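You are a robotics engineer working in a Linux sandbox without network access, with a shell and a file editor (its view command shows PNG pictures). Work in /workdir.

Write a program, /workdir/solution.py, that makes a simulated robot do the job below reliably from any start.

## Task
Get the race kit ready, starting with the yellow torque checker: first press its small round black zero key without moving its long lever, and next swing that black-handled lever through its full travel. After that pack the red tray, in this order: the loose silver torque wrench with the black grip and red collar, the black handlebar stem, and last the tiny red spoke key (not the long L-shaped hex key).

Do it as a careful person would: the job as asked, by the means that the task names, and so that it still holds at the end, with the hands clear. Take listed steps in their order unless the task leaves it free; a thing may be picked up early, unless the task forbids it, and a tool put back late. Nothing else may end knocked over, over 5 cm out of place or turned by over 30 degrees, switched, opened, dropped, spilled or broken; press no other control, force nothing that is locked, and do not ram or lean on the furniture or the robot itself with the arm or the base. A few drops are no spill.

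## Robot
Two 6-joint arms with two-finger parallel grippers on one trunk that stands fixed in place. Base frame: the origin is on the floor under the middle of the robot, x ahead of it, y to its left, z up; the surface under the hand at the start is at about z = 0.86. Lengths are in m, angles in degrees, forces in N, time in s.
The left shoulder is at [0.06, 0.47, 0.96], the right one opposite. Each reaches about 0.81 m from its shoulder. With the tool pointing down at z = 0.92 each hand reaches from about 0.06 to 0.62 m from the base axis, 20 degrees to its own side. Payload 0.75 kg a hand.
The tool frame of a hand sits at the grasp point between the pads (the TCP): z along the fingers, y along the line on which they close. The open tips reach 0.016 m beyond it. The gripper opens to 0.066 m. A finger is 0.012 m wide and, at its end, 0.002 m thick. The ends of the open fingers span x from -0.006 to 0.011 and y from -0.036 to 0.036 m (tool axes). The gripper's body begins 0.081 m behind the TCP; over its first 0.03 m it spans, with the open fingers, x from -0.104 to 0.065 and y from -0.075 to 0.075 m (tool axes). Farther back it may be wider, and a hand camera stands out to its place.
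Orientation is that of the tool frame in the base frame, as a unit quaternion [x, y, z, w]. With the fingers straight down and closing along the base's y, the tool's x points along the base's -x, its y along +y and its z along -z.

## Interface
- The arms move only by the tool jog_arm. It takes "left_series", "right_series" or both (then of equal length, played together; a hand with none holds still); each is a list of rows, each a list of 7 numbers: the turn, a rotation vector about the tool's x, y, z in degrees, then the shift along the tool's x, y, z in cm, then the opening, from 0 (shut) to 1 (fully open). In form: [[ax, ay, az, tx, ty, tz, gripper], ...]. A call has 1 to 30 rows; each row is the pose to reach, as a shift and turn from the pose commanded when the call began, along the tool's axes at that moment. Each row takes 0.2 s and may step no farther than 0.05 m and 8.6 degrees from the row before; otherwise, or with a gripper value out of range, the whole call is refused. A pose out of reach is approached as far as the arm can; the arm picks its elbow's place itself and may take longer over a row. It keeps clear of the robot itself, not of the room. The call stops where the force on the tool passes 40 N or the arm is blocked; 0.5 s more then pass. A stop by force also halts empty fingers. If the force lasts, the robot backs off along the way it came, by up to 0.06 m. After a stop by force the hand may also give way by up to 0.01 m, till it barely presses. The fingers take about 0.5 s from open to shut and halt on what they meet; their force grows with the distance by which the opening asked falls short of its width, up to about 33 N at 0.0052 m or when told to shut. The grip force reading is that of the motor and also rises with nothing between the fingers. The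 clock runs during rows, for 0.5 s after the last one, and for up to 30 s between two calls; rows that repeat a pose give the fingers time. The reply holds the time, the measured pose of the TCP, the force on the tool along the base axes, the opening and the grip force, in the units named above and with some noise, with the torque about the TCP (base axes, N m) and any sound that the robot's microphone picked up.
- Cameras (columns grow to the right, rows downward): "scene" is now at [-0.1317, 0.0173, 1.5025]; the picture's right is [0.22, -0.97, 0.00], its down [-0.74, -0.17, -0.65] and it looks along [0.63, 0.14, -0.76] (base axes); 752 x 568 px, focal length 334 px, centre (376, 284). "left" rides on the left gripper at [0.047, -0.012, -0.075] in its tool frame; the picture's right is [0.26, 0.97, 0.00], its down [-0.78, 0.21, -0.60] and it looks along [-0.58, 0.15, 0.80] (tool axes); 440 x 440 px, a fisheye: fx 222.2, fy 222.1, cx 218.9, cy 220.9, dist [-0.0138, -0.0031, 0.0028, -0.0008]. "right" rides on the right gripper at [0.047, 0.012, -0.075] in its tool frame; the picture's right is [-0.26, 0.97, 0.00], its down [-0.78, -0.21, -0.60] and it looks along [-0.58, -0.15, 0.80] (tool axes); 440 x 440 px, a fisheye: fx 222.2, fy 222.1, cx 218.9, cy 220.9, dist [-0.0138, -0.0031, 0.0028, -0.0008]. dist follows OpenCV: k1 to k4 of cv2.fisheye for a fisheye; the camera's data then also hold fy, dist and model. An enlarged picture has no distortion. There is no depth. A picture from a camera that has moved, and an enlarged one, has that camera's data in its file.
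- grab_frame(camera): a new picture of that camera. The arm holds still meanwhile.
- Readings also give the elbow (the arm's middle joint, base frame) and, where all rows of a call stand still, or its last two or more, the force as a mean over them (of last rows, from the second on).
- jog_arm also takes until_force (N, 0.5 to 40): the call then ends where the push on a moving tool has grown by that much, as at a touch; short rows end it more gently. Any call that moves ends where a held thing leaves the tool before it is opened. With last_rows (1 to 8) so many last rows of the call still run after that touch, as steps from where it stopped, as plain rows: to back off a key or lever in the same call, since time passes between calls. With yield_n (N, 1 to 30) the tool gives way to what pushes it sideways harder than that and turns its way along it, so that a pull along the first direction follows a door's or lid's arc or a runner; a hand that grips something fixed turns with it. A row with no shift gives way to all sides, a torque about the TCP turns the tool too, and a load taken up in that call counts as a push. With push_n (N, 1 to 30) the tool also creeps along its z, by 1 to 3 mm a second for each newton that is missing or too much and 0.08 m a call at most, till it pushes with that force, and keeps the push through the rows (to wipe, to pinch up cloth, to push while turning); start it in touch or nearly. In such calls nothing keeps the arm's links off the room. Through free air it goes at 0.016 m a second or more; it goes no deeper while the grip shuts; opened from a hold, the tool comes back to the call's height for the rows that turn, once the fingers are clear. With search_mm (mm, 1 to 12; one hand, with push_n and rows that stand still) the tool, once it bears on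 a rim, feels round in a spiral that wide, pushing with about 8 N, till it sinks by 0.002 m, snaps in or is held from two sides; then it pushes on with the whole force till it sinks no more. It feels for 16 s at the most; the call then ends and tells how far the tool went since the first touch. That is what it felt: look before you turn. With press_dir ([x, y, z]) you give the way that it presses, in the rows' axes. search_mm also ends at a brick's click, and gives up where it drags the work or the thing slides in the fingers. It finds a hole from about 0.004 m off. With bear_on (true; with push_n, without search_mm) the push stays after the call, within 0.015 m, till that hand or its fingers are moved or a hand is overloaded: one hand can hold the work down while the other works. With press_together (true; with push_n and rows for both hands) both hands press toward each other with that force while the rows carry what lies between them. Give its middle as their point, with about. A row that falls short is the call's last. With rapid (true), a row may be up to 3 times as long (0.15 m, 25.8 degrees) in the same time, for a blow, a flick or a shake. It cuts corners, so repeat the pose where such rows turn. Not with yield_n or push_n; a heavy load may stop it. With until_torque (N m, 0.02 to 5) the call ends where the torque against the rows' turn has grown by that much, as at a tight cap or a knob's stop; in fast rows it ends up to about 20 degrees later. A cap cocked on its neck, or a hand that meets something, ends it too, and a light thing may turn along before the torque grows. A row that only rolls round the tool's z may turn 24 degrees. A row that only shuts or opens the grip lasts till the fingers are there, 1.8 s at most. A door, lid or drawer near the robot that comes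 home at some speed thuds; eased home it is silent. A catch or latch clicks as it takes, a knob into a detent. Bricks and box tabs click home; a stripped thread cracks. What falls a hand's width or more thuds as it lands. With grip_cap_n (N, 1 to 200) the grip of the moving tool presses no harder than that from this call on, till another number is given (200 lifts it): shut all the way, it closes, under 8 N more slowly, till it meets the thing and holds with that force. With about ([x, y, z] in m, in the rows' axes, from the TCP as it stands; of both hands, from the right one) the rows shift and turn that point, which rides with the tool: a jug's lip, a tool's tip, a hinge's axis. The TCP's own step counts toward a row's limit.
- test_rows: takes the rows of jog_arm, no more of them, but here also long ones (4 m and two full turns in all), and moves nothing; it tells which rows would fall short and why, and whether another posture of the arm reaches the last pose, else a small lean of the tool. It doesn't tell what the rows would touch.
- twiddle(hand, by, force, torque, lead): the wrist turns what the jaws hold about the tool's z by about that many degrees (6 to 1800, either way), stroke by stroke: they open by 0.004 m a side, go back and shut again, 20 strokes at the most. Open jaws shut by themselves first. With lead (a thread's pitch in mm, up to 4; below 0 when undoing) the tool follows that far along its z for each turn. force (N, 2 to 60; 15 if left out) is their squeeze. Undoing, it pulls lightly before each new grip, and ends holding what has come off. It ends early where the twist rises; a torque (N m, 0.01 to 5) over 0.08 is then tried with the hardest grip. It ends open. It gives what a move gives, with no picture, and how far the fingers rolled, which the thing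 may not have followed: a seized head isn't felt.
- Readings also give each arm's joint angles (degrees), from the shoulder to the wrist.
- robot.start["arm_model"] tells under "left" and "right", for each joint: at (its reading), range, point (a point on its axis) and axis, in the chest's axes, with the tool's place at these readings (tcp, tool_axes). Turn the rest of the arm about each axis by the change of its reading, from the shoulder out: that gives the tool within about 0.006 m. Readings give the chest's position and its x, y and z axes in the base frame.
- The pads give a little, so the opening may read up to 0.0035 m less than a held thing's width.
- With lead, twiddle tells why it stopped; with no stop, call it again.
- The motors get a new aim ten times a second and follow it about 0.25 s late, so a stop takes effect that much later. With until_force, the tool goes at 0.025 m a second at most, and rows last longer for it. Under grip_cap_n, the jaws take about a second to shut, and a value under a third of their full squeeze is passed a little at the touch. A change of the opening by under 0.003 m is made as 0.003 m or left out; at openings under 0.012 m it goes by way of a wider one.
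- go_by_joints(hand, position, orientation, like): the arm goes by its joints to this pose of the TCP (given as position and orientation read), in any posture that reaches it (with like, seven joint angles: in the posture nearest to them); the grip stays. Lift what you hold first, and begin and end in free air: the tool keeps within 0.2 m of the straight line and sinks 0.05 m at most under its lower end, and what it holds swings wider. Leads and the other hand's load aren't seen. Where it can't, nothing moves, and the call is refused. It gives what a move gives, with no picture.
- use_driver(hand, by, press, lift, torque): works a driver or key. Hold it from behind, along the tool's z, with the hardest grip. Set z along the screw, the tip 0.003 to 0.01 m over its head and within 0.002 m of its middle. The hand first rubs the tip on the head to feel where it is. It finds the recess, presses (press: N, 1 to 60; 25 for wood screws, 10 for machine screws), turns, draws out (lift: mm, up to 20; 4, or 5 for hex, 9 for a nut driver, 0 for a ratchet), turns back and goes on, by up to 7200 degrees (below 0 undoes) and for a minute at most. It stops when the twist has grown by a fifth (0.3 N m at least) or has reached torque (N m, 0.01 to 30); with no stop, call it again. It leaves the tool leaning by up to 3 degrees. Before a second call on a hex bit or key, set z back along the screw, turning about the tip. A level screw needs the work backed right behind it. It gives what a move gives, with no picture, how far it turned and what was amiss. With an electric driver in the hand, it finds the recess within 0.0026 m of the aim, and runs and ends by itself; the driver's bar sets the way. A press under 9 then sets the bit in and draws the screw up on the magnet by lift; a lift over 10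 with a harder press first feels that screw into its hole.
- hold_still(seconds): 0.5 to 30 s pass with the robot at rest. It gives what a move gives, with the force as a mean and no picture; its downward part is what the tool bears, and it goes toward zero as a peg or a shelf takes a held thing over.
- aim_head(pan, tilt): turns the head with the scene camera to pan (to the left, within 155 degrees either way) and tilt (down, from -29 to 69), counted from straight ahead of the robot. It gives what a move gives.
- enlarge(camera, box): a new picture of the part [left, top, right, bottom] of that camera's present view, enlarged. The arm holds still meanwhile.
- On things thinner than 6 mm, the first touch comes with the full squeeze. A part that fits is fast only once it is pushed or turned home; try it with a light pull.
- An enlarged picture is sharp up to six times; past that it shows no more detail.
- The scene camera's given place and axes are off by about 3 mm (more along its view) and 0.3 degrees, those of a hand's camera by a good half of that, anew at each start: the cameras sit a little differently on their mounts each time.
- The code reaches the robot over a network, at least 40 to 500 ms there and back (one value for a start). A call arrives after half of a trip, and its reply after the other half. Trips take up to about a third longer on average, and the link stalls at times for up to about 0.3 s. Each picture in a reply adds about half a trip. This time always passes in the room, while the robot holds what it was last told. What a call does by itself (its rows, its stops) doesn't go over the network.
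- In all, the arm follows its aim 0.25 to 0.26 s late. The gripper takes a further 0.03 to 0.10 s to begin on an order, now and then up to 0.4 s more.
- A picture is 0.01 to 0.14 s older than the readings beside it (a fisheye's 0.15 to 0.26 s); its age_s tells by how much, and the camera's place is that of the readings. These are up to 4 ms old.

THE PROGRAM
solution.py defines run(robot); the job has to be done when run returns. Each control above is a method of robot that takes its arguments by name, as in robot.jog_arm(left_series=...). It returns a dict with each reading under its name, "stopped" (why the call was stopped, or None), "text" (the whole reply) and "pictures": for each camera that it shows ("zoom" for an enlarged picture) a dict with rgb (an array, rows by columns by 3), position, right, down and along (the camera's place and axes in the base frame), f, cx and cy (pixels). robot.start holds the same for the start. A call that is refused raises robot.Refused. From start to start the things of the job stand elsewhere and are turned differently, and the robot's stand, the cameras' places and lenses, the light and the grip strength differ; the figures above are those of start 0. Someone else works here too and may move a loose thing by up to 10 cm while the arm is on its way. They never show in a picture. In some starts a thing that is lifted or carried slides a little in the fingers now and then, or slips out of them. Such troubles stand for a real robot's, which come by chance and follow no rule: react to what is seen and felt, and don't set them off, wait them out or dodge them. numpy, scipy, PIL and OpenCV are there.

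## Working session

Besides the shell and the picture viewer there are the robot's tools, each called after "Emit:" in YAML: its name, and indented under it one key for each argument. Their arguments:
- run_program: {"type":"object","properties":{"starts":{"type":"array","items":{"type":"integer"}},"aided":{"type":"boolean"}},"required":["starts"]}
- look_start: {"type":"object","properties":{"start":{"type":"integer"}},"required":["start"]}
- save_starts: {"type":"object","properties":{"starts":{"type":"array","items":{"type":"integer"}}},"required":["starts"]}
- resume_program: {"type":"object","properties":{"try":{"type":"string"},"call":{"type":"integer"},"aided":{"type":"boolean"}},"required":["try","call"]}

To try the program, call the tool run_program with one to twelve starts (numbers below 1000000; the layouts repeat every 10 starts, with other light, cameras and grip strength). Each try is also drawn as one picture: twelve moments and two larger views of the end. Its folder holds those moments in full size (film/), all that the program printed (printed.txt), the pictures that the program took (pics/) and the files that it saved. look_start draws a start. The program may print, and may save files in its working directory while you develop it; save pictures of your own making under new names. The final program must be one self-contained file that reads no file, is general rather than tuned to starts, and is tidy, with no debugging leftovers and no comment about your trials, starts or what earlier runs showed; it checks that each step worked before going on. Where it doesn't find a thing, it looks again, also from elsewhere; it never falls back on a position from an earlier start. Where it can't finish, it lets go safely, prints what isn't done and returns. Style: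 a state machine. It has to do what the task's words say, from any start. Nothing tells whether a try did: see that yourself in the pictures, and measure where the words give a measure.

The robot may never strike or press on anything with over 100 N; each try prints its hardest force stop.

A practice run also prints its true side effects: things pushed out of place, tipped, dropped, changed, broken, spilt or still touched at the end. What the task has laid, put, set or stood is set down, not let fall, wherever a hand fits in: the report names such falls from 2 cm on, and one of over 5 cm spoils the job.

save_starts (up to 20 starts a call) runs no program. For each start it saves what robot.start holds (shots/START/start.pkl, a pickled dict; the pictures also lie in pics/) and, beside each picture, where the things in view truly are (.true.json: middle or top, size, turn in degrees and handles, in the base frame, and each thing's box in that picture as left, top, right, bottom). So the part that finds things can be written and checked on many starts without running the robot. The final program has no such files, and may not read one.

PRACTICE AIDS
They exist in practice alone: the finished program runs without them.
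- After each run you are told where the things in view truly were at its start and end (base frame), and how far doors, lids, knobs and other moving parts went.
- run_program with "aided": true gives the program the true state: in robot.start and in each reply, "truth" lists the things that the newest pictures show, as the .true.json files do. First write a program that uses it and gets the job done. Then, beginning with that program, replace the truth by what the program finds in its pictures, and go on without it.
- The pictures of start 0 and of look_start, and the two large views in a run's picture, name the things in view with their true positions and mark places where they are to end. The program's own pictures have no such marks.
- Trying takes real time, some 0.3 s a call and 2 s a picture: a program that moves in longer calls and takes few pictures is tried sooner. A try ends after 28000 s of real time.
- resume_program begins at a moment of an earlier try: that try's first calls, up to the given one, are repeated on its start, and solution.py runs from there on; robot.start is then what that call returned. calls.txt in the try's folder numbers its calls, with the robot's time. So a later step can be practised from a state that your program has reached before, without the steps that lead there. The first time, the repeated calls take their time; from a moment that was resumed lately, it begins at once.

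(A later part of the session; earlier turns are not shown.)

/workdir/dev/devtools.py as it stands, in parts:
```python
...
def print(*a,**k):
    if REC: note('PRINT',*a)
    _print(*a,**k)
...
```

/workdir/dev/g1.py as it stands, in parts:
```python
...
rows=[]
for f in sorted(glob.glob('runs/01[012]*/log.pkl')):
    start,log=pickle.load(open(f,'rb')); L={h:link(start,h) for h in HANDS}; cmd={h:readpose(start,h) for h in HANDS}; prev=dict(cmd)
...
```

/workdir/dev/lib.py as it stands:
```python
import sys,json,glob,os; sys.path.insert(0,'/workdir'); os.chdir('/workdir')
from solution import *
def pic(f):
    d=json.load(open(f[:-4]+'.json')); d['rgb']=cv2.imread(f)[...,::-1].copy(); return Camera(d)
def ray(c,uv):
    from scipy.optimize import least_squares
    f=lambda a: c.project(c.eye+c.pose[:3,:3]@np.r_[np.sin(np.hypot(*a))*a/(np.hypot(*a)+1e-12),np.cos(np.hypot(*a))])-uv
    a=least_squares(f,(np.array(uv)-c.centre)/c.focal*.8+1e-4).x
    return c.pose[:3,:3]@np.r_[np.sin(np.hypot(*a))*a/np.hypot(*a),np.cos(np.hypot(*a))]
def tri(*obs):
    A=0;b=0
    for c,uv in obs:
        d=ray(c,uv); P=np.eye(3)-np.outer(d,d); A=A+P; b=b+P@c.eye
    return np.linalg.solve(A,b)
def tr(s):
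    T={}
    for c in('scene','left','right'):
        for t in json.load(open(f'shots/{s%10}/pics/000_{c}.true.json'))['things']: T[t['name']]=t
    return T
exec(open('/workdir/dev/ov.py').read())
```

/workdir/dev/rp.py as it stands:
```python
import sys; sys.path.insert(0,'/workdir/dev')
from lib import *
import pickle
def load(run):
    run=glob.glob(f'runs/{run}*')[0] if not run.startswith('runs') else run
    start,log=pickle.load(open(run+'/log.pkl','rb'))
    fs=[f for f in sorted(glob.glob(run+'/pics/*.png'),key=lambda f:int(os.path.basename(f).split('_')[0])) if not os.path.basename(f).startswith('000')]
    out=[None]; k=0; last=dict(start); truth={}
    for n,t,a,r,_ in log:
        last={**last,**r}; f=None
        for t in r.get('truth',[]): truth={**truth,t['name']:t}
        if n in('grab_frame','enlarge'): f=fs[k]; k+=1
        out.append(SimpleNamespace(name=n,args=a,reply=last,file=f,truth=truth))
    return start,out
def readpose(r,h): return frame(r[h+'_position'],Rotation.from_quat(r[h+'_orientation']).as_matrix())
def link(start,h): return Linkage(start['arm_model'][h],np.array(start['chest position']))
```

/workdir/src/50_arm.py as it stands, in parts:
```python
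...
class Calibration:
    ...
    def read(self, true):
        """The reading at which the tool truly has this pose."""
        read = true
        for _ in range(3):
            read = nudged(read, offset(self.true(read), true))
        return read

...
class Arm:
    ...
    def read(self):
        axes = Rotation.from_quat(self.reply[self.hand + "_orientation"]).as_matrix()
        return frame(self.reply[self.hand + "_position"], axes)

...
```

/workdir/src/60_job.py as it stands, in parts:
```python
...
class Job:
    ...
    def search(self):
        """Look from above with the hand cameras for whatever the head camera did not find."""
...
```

```bash
cd /workdir; sed -n '/#131 PLAN/,/#177 PLAN/p' runs/012_start38/log.txt | grep -v descend | cut -c1-200; sed -n '/#222 PLAN/,/#268 PLAN/p' runs/012_start38/log.txt | grep -v "grasp/descend" | sed -n '8,32p' | cut -c1-200
```

```text
#131 PLAN wrench left tray cost 8.0 tilt40 roll0 open 46 spare 73/87 -> 212/190 room 8 goal [401. 151.] 89 tcp [16. -0. 23.]
#132 t218 approach/grip l n4 pos [217.3 498.6 1121.5] lag [0.2 -0.2 -0.3] F [-1. -0.9 -0.5] gap 45.9 spare 215 
#133 t224 approach/go l n23 pos [317.9 -61.7 957.7] err [-1. 1.7 -1.6] lag [0.7 5.3 -7.] F [-7. 17.7 -0.7] gap 45.9 spare 113 
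#135 look matched shift [-1.3 -1.1 -0.2] [-0.1 0.1 -0.]
#135 fit wrench [357.9 -135. 861.5] yaw 119.0 tilt 0.0 q0.76 v1.00 moved [0.5 -2.7 0.] [0. 0. -0.1] truth err [2.9 1. -2.] yaw 120.0 tilt 1
#141 look matched shift [0.1 -0.4 -0.3] [-0. 0. 0.]
#141 fit wrench [357. -133. 861.5] yaw 119.1 tilt 0.0 q0.77 v0.90 moved [-0.3 -0.7 0.] [0. 0. 0.] truth err [2. 3. -2.] yaw 120.0 tilt 1
#148 t241 grasp/ease l n1 pos [347.9 -120.9 885.9] lag [-1. 1.6 -15.] F [6.3 -11.1 -0.1] gap 45.9 spare 70 
#149 t243 grasp/grip l n4 pos [348.4 -120.4 885.7] lag [-0.5 2.1 -15.2] F [6.1 -11.1 0.7] gap 15.3 spare 70 
#150 t245 grasp/move l n7 pos [335.3 -93.6 960.] err [1.4 -2. 0.7] lag [2.4 0.1 -40.3] F [13.2 -24.8 -6.] gap 15.3 spare 78 
#152 look matched shift [0.1 -0.1 0.1] [-0. -0. 0.]
#153 fit red tray [385.8 150.8 860.] yaw 91.8 tilt 0.0 q0.98 v0.51 moved [0.5 0. 0.] [0. 0. 0.] truth err [3.8 4.8 0.] yaw 92.0 tilt 0
#153 fit wrench [341. -103.8 932.1] yaw 119.3 tilt 13.8 q0.65 v0.48 moved [-1.2 2.2 -3.3] [10.9 6.1 0.] truth err [2.5 2.6 -2.8] yaw 119.0 tilt 15
#153 goal (array([401., 151.]), '89') held [7.9 0. 29.3] true in hand [-4.5 -3.4 20.2]
#154 t252 carry/go l n14 pos [400.6 170.2 968.7] err [-1. 0.5 5.5] lag [-1.2 0.4 -1.6] F [2.3 0.5 2.6] gap 15.3 spare 212 
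#156 look NO MATCH shift [0. 0. 0.] [0. 0. 0.]
#157 fit red tray [385.2 150.6 860.] yaw 91.7 tilt 0.0 q0.99 v0.80 moved [0. -0.2 0.] [0. 0. -0.2] truth err [3.2 4.6 0.] yaw 92.0 tilt 0
#157 fit wrench [400.5 152.8 944.9] yaw 88.6 tilt 0.6 q0.50 v0.54 moved [0. 1.1 2.] [2.2 -0.1 0.] truth err [3.5 3.7 -0.6] yaw 88.0 tilt 1
#157 goal None held [7. -0. 27.3] true in hand [-5.9 -3.4 22.8]
PRINT inspect: there is no place for the wrench as it is held
#158 t260 recover/go l n15 pos [333.2 -93. 967.6] err [-0.7 -1.4 8.3] lag [0.1 1. -8.6] F [1.5 -3.8 4.] gap 15.3 spare 78 
#171 t273 recover/let_go/ease l n1 pos [350. -120.4 886.4] lag [-0.7 2.5 -12.1] F [3.8 -7.4 2.1] gap 15.3 spare 70 
#172 t276 recover/let_go/grip l n4 pos [350.3 -120.3 886.1] lag [-0.4 2.7 -12.4] F [1.3 -2.8 0.7] gap 25.5 spare 70 
#173 t278 recover/let_go l n8 pos [341.9 -107.6 952.] err [-0.2 -1.4 -13.1] lag [0.6 3. -37.] F [-0.4 2. -10.] gap 25.5 spare 70 
#174 t284 survey/park/go l n24 pos [220. 497. 1114.5] err [0. -3. -5.5] lag [2.5 -0.3 0.2] F [11.4 0.9 7.5] gap 25.5 spare 220 
#177 found checker [589.4 -87.3 860.] yaw 0.0 tilt 0.0 q0.75 v1.00 
#177 found red tray [385.2 150.7 860.] yaw 91.8 tilt 0.0 q0.99 v1.00 truth err [3.2 4.7 0.] yaw 92.0 tilt 0
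#177 found wrench [357.5 -134.1 861.5] yaw 118.5 tilt 0.0 q0.86 v1.00 truth err [2.5 2.9 -2.] yaw 119.0 tilt 1
#177 found stem [597.3 64.1 860.] yaw 120.8 tilt 0.0 q0.90 v1.00 truth err [3. 4. 0.] yaw 120.0 tilt 0
#177 slit spoke key [534.6 -225.4 860.] yaw 138.0 tilt 0.0 q0.92 v1.00 truth err [2.6 3.6 0.] yaw -40.0 tilt 0
#177 found spoke key [533.9 -226.1 860.] yaw 138.0 tilt 0.0 q1.00 v1.00 truth err [1.9 2.9 0.] yaw -40.0 tilt 0
#177 PLAN wrench left tray cost 8.1 tilt40 roll0 open 46 spare 71/85 -> 212/190 room 10 goal [401. 151.] 89 tcp [16. -0. 23.]
#238 t384 grasp/ease l n1 pos [352.3 -118.9 882.4] lag [0.7 2.5 -17.5] F [7.5 -15.3 1.1] gap 46.5 spare 70 
#239 t386 grasp/grip l n4 pos [352.1 -118.9 882.2] lag [0.6 2.5 -17.8] F [6.6 -14. 0.6] gap 15.3 spare 71 
#240 t388 grasp/move l n7 pos [341.1 -98.9 909.8] err [5.2 -6.8 -49.5] lag [7.3 -4.5 -90.6] F [-6.2 12.2 -2.5] gap 15.3 spare 77 STOP stopped in row 6 (left hand): the force on the tool passed its lim
#241 t390 grasp/rise/move l n5 pos [342.4 -102.6 973.7] err [1.3 -3.7 14.4] lag [0.8 -0.4 -32.3] F [0.5 0.1 -14.2] gap 15.3 spare 59 
#243 look matched shift [0.1 -0. -0.2] [0. 0. 0.]
#244 fit red tray [385.5 156.5 860.] yaw 90.4 tilt 0.0 q0.98 v0.60 moved [0.6 5.1 0.] [0. 0. -1.3] truth err [3.5 4.5 0.] yaw 91.0 tilt 0
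#244 fit wrench [348.6 -114.4 951.9] yaw 118.1 tilt 12.7 q0.43 v0.48 moved [-1.1 2. -1.7] [9. 4.8 0.] truth err [1.8 4.1 -1.9] yaw 118.0 tilt 14
#244 goal (array([377., 156.]), '90') held [3.6 0. 26.1] true in hand [-9.3 -3.6 18.3]
#245 t397 carry/go l n13 pos [377.3 174.9 949.7] err [-0. 0.8 -8.9] lag [1.5 -2.5 -11.3] F [16.3 -6.2 -8.3] gap 15.3 spare 240 
#246 t398 carry/go/rise/move l n1 pos [376.7 175.9 956.9] err [-0.6 1. -1.6] lag [-2. -0.2 -16.9] F [-1.5 -1.2 -14.4] gap 15.3 spare 240 
#248 look NO MATCH shift [0. 0. 0.] [0. 0. 0.]
#249 fit red tray [385. 156.5 860.] yaw 90.4 tilt 0.0 q0.99 v0.75 moved [-0.5 0. 0.] [0. 0. 0.] truth err [3. 4.5 0.] yaw 91.0 tilt 0
#249 fit wrench [377. 157.3 939.2] yaw 90.1 tilt 0.9 q0.50 v0.55 moved [0. -0. 0.4] [0.9 0. -0.] truth err [3. 4.5 -1.3] yaw 90.0 tilt 1
#249 goal (array([377., 156.]), '90') held [3.3 0. 25.9] true in hand [-10.2 -3. 20.8]
#250 t402 set_down/descend/move l n1 pos [376.4 172.7 953.8] err [-1. -1.8 6.] lag [1.9 -1.4 6.8] F [0.8 1.4 1.9] gap 15.3 spare 239 
#251 t404 set_down/descend/move l n1 pos [377.9 175.1 949.5] err [0.5 0.6 -1.2] lag [0.7 -2.9 5.6] F [1.4 -0.6 2.3] gap 15.3 spare 240 
#252 t405 set_down/descend/move l n1 pos [376.8 173.8 939.] err [-0.6 -0.7 -0.5] lag [2.1 -1.7 5.] F [3.4 0.8 3.7] gap 15.3 spare 244 
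#253 t406 set_down/descend/move l n1 pos [377.1 174.2 929.4] err [-0.2 -0.3 0.4] lag [0.2 -4. 5.3] F [2.8 -0.2 4.] gap 15.3 spare 248 
#254 t407 set_down/descend/move l n1 pos [377.6 173.8 918.9] err [0.3 -0.8 -0.5] lag [0.7 -4.8 4.8] F [2.9 -1.4 3.1] gap 15.3 spare 249 
#255 t408 set_down/descend/move l n1 pos [376.7 174.2 908.5] err [-0.6 -0.3 -0.4] lag [0.4 -5.2 4.4] F [2.3 -0.7 2.9] gap 15.3 spare 253 
#256 t409 set_down/descend/move l n1 pos [377.4 174.1 898.2] err [0. -0.5 -0.3] lag [0.6 -5.7 4.] F [1.1 1. 3.6] gap 15.3 spare 253 
#257 t410 set_down/descend/move l n1 pos [378. 174.3 889.7] err [0.6 -0.2 0.8] lag [1.3 -6. 4.8] F [0.4 -0.3 3.] gap 15.3 spare 254 
#258 t411 set_down/descend/move l n1 pos [378.4 173.8 886.5] err [1. -0.7 -0.1] lag [2.4 -6.7 4.7] F [3.1 -1.3 3.7] gap 15.3 spare 254 
#259 t412 set_down/descend/move l n1 pos [378.8 173.8 886.3] err [1.4 -0.7 2.8] lag [4. -7.2 7.6] F [3.5 0.6 8.3] gap 15.3 spare 255 
#260 t413 set_down/descend/move l n1 pos [379.7 174. 886.6] err [2.4 -0.5 3.3] lag [6.9 -7.1 11.] F [9.6 -1.6 11.4] gap 15.3 spare 256 
```

```bash
cd /workdir; cat > dev/g3.py <<'E'
from rp import *
for f in sorted(glob.glob('runs/01[012]*/log.pkl')):
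    out=[]; L=open(f.replace('.pkl','.txt')).read().split('\n'); import re
    for i,l in enumerate(L):
        if 'PLAN wrench' in l:
            seg=[]
            for m in L[i+1:]:
                if 'PLAN' in m: break
                seg.append(m)
            tcp=np.array(re.search(r'tcp \[(.*?)\]',l).group(1).split(),float); til=float(re.search(r'tilt(\d+)',l).group(1))
            k=[j for j,m in enumerate(seg) if ' goal ' in m]
            if not k: continue
            t=re.search(r'tilt (\d+)$',seg[k[0]-1].strip()); mv=re.search(r'moved \[(.*?)\] \[(.*?)\]',seg[k[0]-1]); 
            hold=tcp[0]-np.sign(tcp[0])*0 ; g=[m for m in seg if 'grasp/grip' in m]
            print(f[5:16],l.split()[3],'tool tilt',til,'tcp',tcp,'true tilt',t and t.group(1),'fit turn %.1f'%np.linalg.norm(np.array(mv.group(2).split(),float)),re.search(r'true in hand.*',seg[k[0]]).group(0)[13:],re.search(r'gap \S+',g[0]).group(0))
E
cd dev; python3 g3.py | sort -k8,8 -t' ' | cut -c1-140
```

```text
011_start21 left tool tilt 36.0 tcp [14.  0. 22.] true tilt 2 fit turn 0.5 [-11.3 3. 16.7] gap 15.3
011_start22 right tool tilt 0.0 tcp [-2.  0. 19.] true tilt 0 fit turn 0.7 [4.9 3.7 2.] gap 15.4
011_start22 left tool tilt 24.0 tcp [ 3. -0. 24.] true tilt 1 fit turn 0.9 [-0.9 -1.7 6.3] gap 15.4Traceback (most recent call last):
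  File "/workdir/dev/g3.py", line 10, in <module>
    tcp=np.array(re.search(r'tcp \[(.*?)\]',l).group(1).split(),float); til=float(re.search(r'tilt(\d+)',l).group(1))
                                                                                  ^^^^^^^^^^^^^^^^^^^^^^^^^^^^^^^
AttributeError: 'NoneType' object has no attribute 'group'
```

```bash
cd /workdir/dev; sed -i "s#runs/01\[012\]#runs/01[12]#; s#if 'PLAN wrench' in l:#if 'PLAN wrench' in l and 'tilt' in l and 'tcp' in l:#" g3.py; python3 g3.py 2>&1 | cut -c1-140 | sed 's/_start/ /;s/tool tilt/T/;s/true tilt/tt/;s/ gap.*//'; grep -h "PLAN wrench" ../runs/011_start22/log.txt | cut -c1-150
```

```text
011 21 left T 36.0 tcp [14.  0. 22.] tt 2 fit turn 0.5 [-11.3 3. 16.7]
011 22 right T 0.0 tcp [-2.  0. 19.] tt 0 fit turn 0.7 [4.9 3.7 2.]
011 22 left T 24.0 tcp [ 3. -0. 24.] tt 1 fit turn 0.9 [-0.9 -1.7 6.3]
Traceback (most recent call last):
  File "/workdir/dev/g3.py", line 10, in <module>
    tcp=np.array(re.search(r'tcp \[(.*?)\]',l).group(1).split(),float); til=float(re.search(r'tilt(\d+)',l).group(1))
                                                                                  ^^^^^^^^^^^^^^^^^^^^^^^^^^^^^^^
AttributeError: 'NoneType' object has no attribute 'group'
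#79 PLAN wrench right relay cost 5.7 tilt0 roll0 open 46 spare 190/162 -> 105/82 room 45 goal [325. -60.] 90 tcp [-2. 0. 19.]
#124 PLAN wrench left tray cost 3.5 tilt24 roll0 open 46 spare 78/57 -> 238/209 room 45 goal [413. 250.] -177 tcp [3. -0. 24.]
```

```bash
cd /workdir/dev; sed -i "s#til=float(re.search(r'tilt(\\\\d+)',l).group(1))#til=re.search(r'tilt(\\\\S+)',l).group(1)#" g3.py; python3 g3.py 2>&1 | cut -c1-140 | sed 's/_start/ /;s/tool tilt/T/;s/true tilt/tt/;s/ gap.*//;s/fit turn/ft/'
```

```text
011 21 left T 36 tcp [14.  0. 22.] tt 2 ft 0.5 [-11.3 3. 16.7]
011 22 right T 0 tcp [-2.  0. 19.] tt 0 ft 0.7 [4.9 3.7 2.]
011 22 left T 24 tcp [ 3. -0. 24.] tt 1 ft 0.9 [-0.9 -1.7 6.3]
011 33 right T nan tcp [ 2.  0. 19.] tt 2 ft 0.2 [-1.7 4. 3.2]
011 33 left T 20 tcp [ 2. -0. 24.] tt 1 ft 1.4 [1.5 -4.9 9.8]
011 34 right T 0 tcp [-2.  0. 19.] tt 1 ft 1.4 [-7. -0. 4.2]
011 34 left T 16 tcp [-1.  0. 24.] tt 2 ft 2.3 [-5.8 -0.5 9.8]
011 36 right T 0 tcp [-2.  0. 19.] tt 1 ft 1.4 [5.2 2.4 3.5]
011 36 left T 20 tcp [ 2. -0. 24.] tt 1 ft 0.9 [4.5 -0.3 6.9]
011 37 right T 0 tcp [-2.  0. 19.] tt 20 ft 18.2 [-2.2 -2.5 5.5]
011 37 left T 16 tcp [-1.  0. 24.] tt 1 ft 0.6 [1.4 4. 9.4]
011 38 right T 0 tcp [-2.  0. 19.] tt 1 ft 0.1 [0.1 -1.7 4.7]
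011 38 left T 36 tcp [16. -0. 24.] tt 1 ft 0.9 [-6.1 -2.5 15.9]
011 39 right T 4 tcp [ 1.  0. 20.] tt 0 ft 0.3 [6.9 4.7 4.3]
011 39 left T 12 tcp [ 0. -0. 23.] tt 1 ft 0.5 [-2.2 -3.9 6.9]
012 21 right T 0 tcp [ 2.  0. 20.] tt 1 ft 1.7 [4.2 -2.9 3.9]
012 21 left T 20 tcp [ 2. -0. 23.] tt 2 ft 0.0 [0.8 3.5 9.]
012 38 right T 0 tcp [-2.  0. 20.] tt 1 ft 0.8 [-0.2 -1.7 3.5]
012 38 left T 40 tcp [16. -0. 23.] tt 15 ft 12.5 [-4.5 -3.4 20.2]
012 38 left T 40 tcp [16. -0. 23.] tt 16 ft 12.8 [-4.1 -2.9 20.7]
012 38 left T 40 tcp [16. -0. 23.] tt 14 ft 10.2 [-9.3 -3.6 18.3]
012 40 right T 0 tcp [ 2.  0. 20.] tt 1 ft 4.0 [7.2 -1.6 3.9]
012 40 left T 20 tcp [-2.  0. 23.] tt 1 ft 0.6 [3. 3. 7.9]
012 43 right T 0 tcp [-2.  0. 20.] tt 2 ft 0.4 [3.8 -0.2 1.4]
012 43 left T 20 tcp [ 2. -0. 23.] tt 1 ft 0.6 [3.2 0.3 7.2]
012 45 right T 0 tcp [-2.  0. 20.] tt 0 ft 0.0 [8.6 -3.4 4.5]
012 45 left T 28 tcp [-4.  0. 25.] tt 1 ft 0.6 [-0.6 -2.3 8.]
012 46 right T 0 tcp [-2.  0. 20.] tt 1 ft 0.2 [2. -0.2 3.5]
012 46 left T 20 tcp [ 2. -0. 23.] tt 4 ft 2.9 [0.6 0.1 7.]
012 47 right T 0 tcp [ 2.  0. 20.] tt 0 ft 1.6 [4.3 -0.9 3.2]
012 47 left T 20 tcp [ 2. -0. 23.] tt 6 ft 4.2 [3.9 0.4 11.1]
012 48 right T 32 tcp [-11.  -0.  22.] tt 0 ft 0.0 [-2.4 5.4 7.6]
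```

```bash
cd /workdir; sed -n '/#220 PLAN/,/#268 PLAN/p' runs/012_start43/log.txt | grep -v "descend\|found checker\|found red\|found wrench\|found stem\|look matched" | cut -c1-190; for r in runs/011_start{22,33,36}; do grep -h -A14 "held thing left" $r/log.txt | grep "held thing\|found\|fit \(wrench\|stem\|spoke\)" | cut -c1-150 | head -4; done
```

```text
#220 PLAN spoke key right relay cost 5.9 tilt5 roll5 open 52 spare 82/60 -> 74/52 room 8 goal [280. 0.] 45 tcp [-2. 0. 22.]
#221 t374 approach/grip r n4 pos [222.8 -502.9 1119.3] lag [-1.1 -1.1 -0.1] F [1.7 1.5 1.2] gap 52.3 spare 211 {'lever': 0.1}
#222 t379 approach/go r n20 pos [465.8 -149.7 949.9] err [-0.2 0.1 -6.8] lag [-1. -1.2 1.] F [-16. -14.7 -5.] gap 52.3 spare 70 {'lever': 0.1}
#224 fit spoke key [473.8 -147.5 860.] yaw 90.0 tilt 0.0 q0.99 v1.00 moved [0.6 0.3 0.] [0. 0. 0.] truth err [1.9 -0.5 0.] yaw -94.0 tilt 0
#230 fit spoke key [473.7 -147.9 860.] yaw 90.0 tilt 0.0 q0.99 v1.00 moved [0.5 0. 0.] [0. 0. 0.] truth err [1.7 -0.9 0.] yaw -94.0 tilt 0
#236 t394 grasp/ease r n1 pos [473.4 -150. 882.8] lag [-0.9 0.3 -4.6] F [1. 1.2 -0.6] gap 52.3 spare 83 {'lever': 0.1}
#237 t396 grasp/grip r n4 pos [473.5 -150.1 882.9] lag [-0.8 0.2 -4.5] F [7. 6.4 1.8] gap 26.9 spare 83 {'lever': 0.1}
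#238 t398 grasp/move r n7 pos [474. -149.8 951.9] err [1.3 0.1 -4.8] lag [-0.4 -1.7 -19.2] F [-1.4 -1.2 -9.] gap 26.9 spare 62 {'lever': 0.1}
#241 fit spoke key [476.2 -146.8 929.9] yaw 89.8 tilt 4.8 q0.95 v0.69 moved [0. 0.3 -0.4] [0. 0. 0.] truth err [0.7 -0.8 -1.1] yaw -91.0 tilt 1
#241 goal (array([280., 0.]), '45') held [2.6 0. 23.3] true in hand [3.4 -0.6 16.1]
#242 t406 carry/go r n54 pos [432.6 -121.3 994.3] err [154.4 -119.5 33.] lag [155.9 -121.2 32.5] F [-1.1 -0.1 -0.6] gap 0.0 spare 56 STOP stopped in row 10 (right hand): the held thing left 
PRINT carry: the spoke key is not in the fingers
#243 t407 recover/let_go/ease r n1 pos [432.8 -122.2 995.] lag [-0. -0. -6.5] F [-3.5 -3.1 -5.] gap 0.0 spare 55 {'lever': 0.1}
#244 t409 recover/let_go/grip r n4 pos [432.8 -122.1 995.2] lag [-0. 0.1 -6.3] F [3.9 5. -0.9] gap 10.1 spare 55 {'lever': 0.1}
#245 t412 recover/let_go r n8 pos [431.3 -122.8 1085.2] err [0.2 -0.7 5.] lag [-0.7 -2.7 4.2] F [-19. -20.1 -14.2] gap 10.1 spare 16 {'lever': 0.1}
#246 t417 survey/park/go r n17 pos [219.5 -503.5 1117.2] err [-0.5 -3.5 -2.8] lag [2.4 -2.9 0.1] F [8.8 -1.4 7.5] gap 10.1 spare 218 {'lever': 0.1}
#249 slit spoke key [445.3 -196.5 860.] yaw 84.0 tilt 0.0 q0.91 v1.00 truth err [-0.7 -0.5 0.] yaw 83.0 tilt 180
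#249 found spoke key [446.9 -196.3 860.] yaw 84.0 tilt 0.0 q0.97 v1.00 truth err [0.9 -0.3 0.] yaw 83.0 tilt 180
#249 PLAN spoke key right relay cost 3.6 tilt4 roll0 open 62 spare 126/102 -> 83/60 room 28 goal [280. 0.] 120 tcp [-0. -1. 20.]
#250 t428 approach/grip r n4 pos [217.6 -503.6 1116.2] lag [0.5 -3. -0.9] F [2.2 2.4 -0.1] gap 62.4 spare 219 {'lever': 0.1}
#251 t433 approach/go r n16 pos [442.1 -196.9 958.8] err [-0.8 -1. 3.7] lag [-1.4 -2.2 3.8] F [-12.8 -12.8 -5.2] gap 62.4 spare 109 {'lever': 0.1}
#253 fit spoke key [447. -196.3 860.] yaw 84.0 tilt 0.0 q0.98 v1.00 moved [0.1 0. 0.] [0. 0. 0.] truth err [1. -0.3 0.] yaw 83.0 tilt 180
#260 fit spoke key [439.9 -194.8 860.] yaw 84.0 tilt 0.0 q0.00 v1.00 moved [-7. 1.5 0.] [0. 0. 0.] truth err [67.9 -31.8 0.] yaw 96.0 tilt 180
PRINT grasp: the spoke key is not where it was
#261 t444 recover/let_go/ease r n1 pos [444.5 -195.1 915.7] lag [-1.9 0.3 -1.3] F [-6.1 -4.1 -2.2] gap 62.4 spare 120 {'lever': 0.1}
#262 t446 recover/let_go/grip r n4 pos [444.2 -194.7 915.5] lag [-2.2 0.7 -1.5] F [0.4 0.5 0.6] gap 65.9 spare 120 {'lever': 0.1}
#263 t448 recover/let_go r n8 pos [444.4 -194.3 996.8] err [1.9 0.2 -3.6] lag [0.9 -1.4 -13.8] F [-0.8 -0.6 -8.1] gap 65.9 spare 88 {'lever': 0.1}
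#264 t453 survey/park/go r n15 pos [220.3 -501.4 1111.7] err [0.3 -1.4 -8.3] lag [2.1 -1.6 -0.9] F [8.8 0.6 7.2] gap 65.9 spare 223 {'lever': 0.1}
#265 t454 survey/park/go/rise/move r n1 pos [220.9 -502.3 1116.3] err [0.6 -0.9 -3.7] lag [-3.6 -1.4 -3.2] F [-5.3 1.8 -10.9] gap 65.9 spare 217 {'lever': 0.1}
#268 slit spoke key [371.4 -163.9 860.] yaw 96.0 tilt 0.0 q0.94 v1.00 truth err [-0.6 -0.9 0.] yaw 96.0 tilt 180
#268 found spoke key [373. -163.7 860.] yaw 96.0 tilt 0.0 q0.98 v1.00 truth err [1. -0.7 0.] yaw 96.0 tilt 180
#268 PLAN spoke key right relay cost 3.5 tilt4 roll0 open 62 spare 159/134 -> 82/60 room 31 goal [280. 0.] 105 tcp [1. 0. 20.]
#232 t360 grasp/move r n7 pos [480.2 -150.4 937.3] err [0.9 0.9 -19.5] lag [-2.8 0.2 -35.1] F [-3.1 -1.9 -0.3] gap 0.0 spare 67 STOP stopped in row 6 
#239 fit wrench [370.3 253.1 864.] yaw 3.1 tilt 0.0 q0.75 v0.97 moved [-2.9 -1.6 0.] [0. 0. 0.] truth err [9.3 4.1 -3.5] yaw 3.0 tilt 0
#239 fit stem [417.4 188.6 864.] yaw 0.0 tilt 0.0 q0.69 v1.00 moved [-2.2 -0.7 0.] [0. 0. 0.] truth err [9.2 3.6 -1.] yaw 0.0 tilt 0
#239 fit spoke key [483.5 -145.3 860.] yaw 0.0 tilt 0.0 q0.98 v1.00 moved [0.7 0. 0.] [0. 0. 0.] truth err [8.6 -2.4 0.] yaw -91.0 tilt 0
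#96 t168 grasp/move r n7 pos [381. -180.7 953.] err [1.2 0.7 -1.5] lag [-1.2 -1.8 -13.2] F [5.6 5.2 2.9] gap 0.0 spare 134 STOP stopped in row 7 (righ
#103 fit wrench [376.2 -183. 860.] yaw -173.5 tilt 0.0 q0.79 v1.00 moved [-0.5 0. 0.] [0. 0. 0.] truth err [2.2 -4. -2.5] yaw -173.0 tilt 0
#103 fit stem [538.8 54.4 860.] yaw 0.0 tilt 0.0 q0.88 v1.00 moved [0. 0. 0.] [0. 0. 0.] truth err [2.6 -4.6 0.] yaw 0.0 tilt 0
#103 fit spoke key [400. 1.3 860.] yaw 0.0 tilt 0.0 q1.00 v1.00 moved [-0.1 0.1 0.] [0. 0. 0.] truth err [3. -3.7 -1.] yaw -125.0 tilt 2
```

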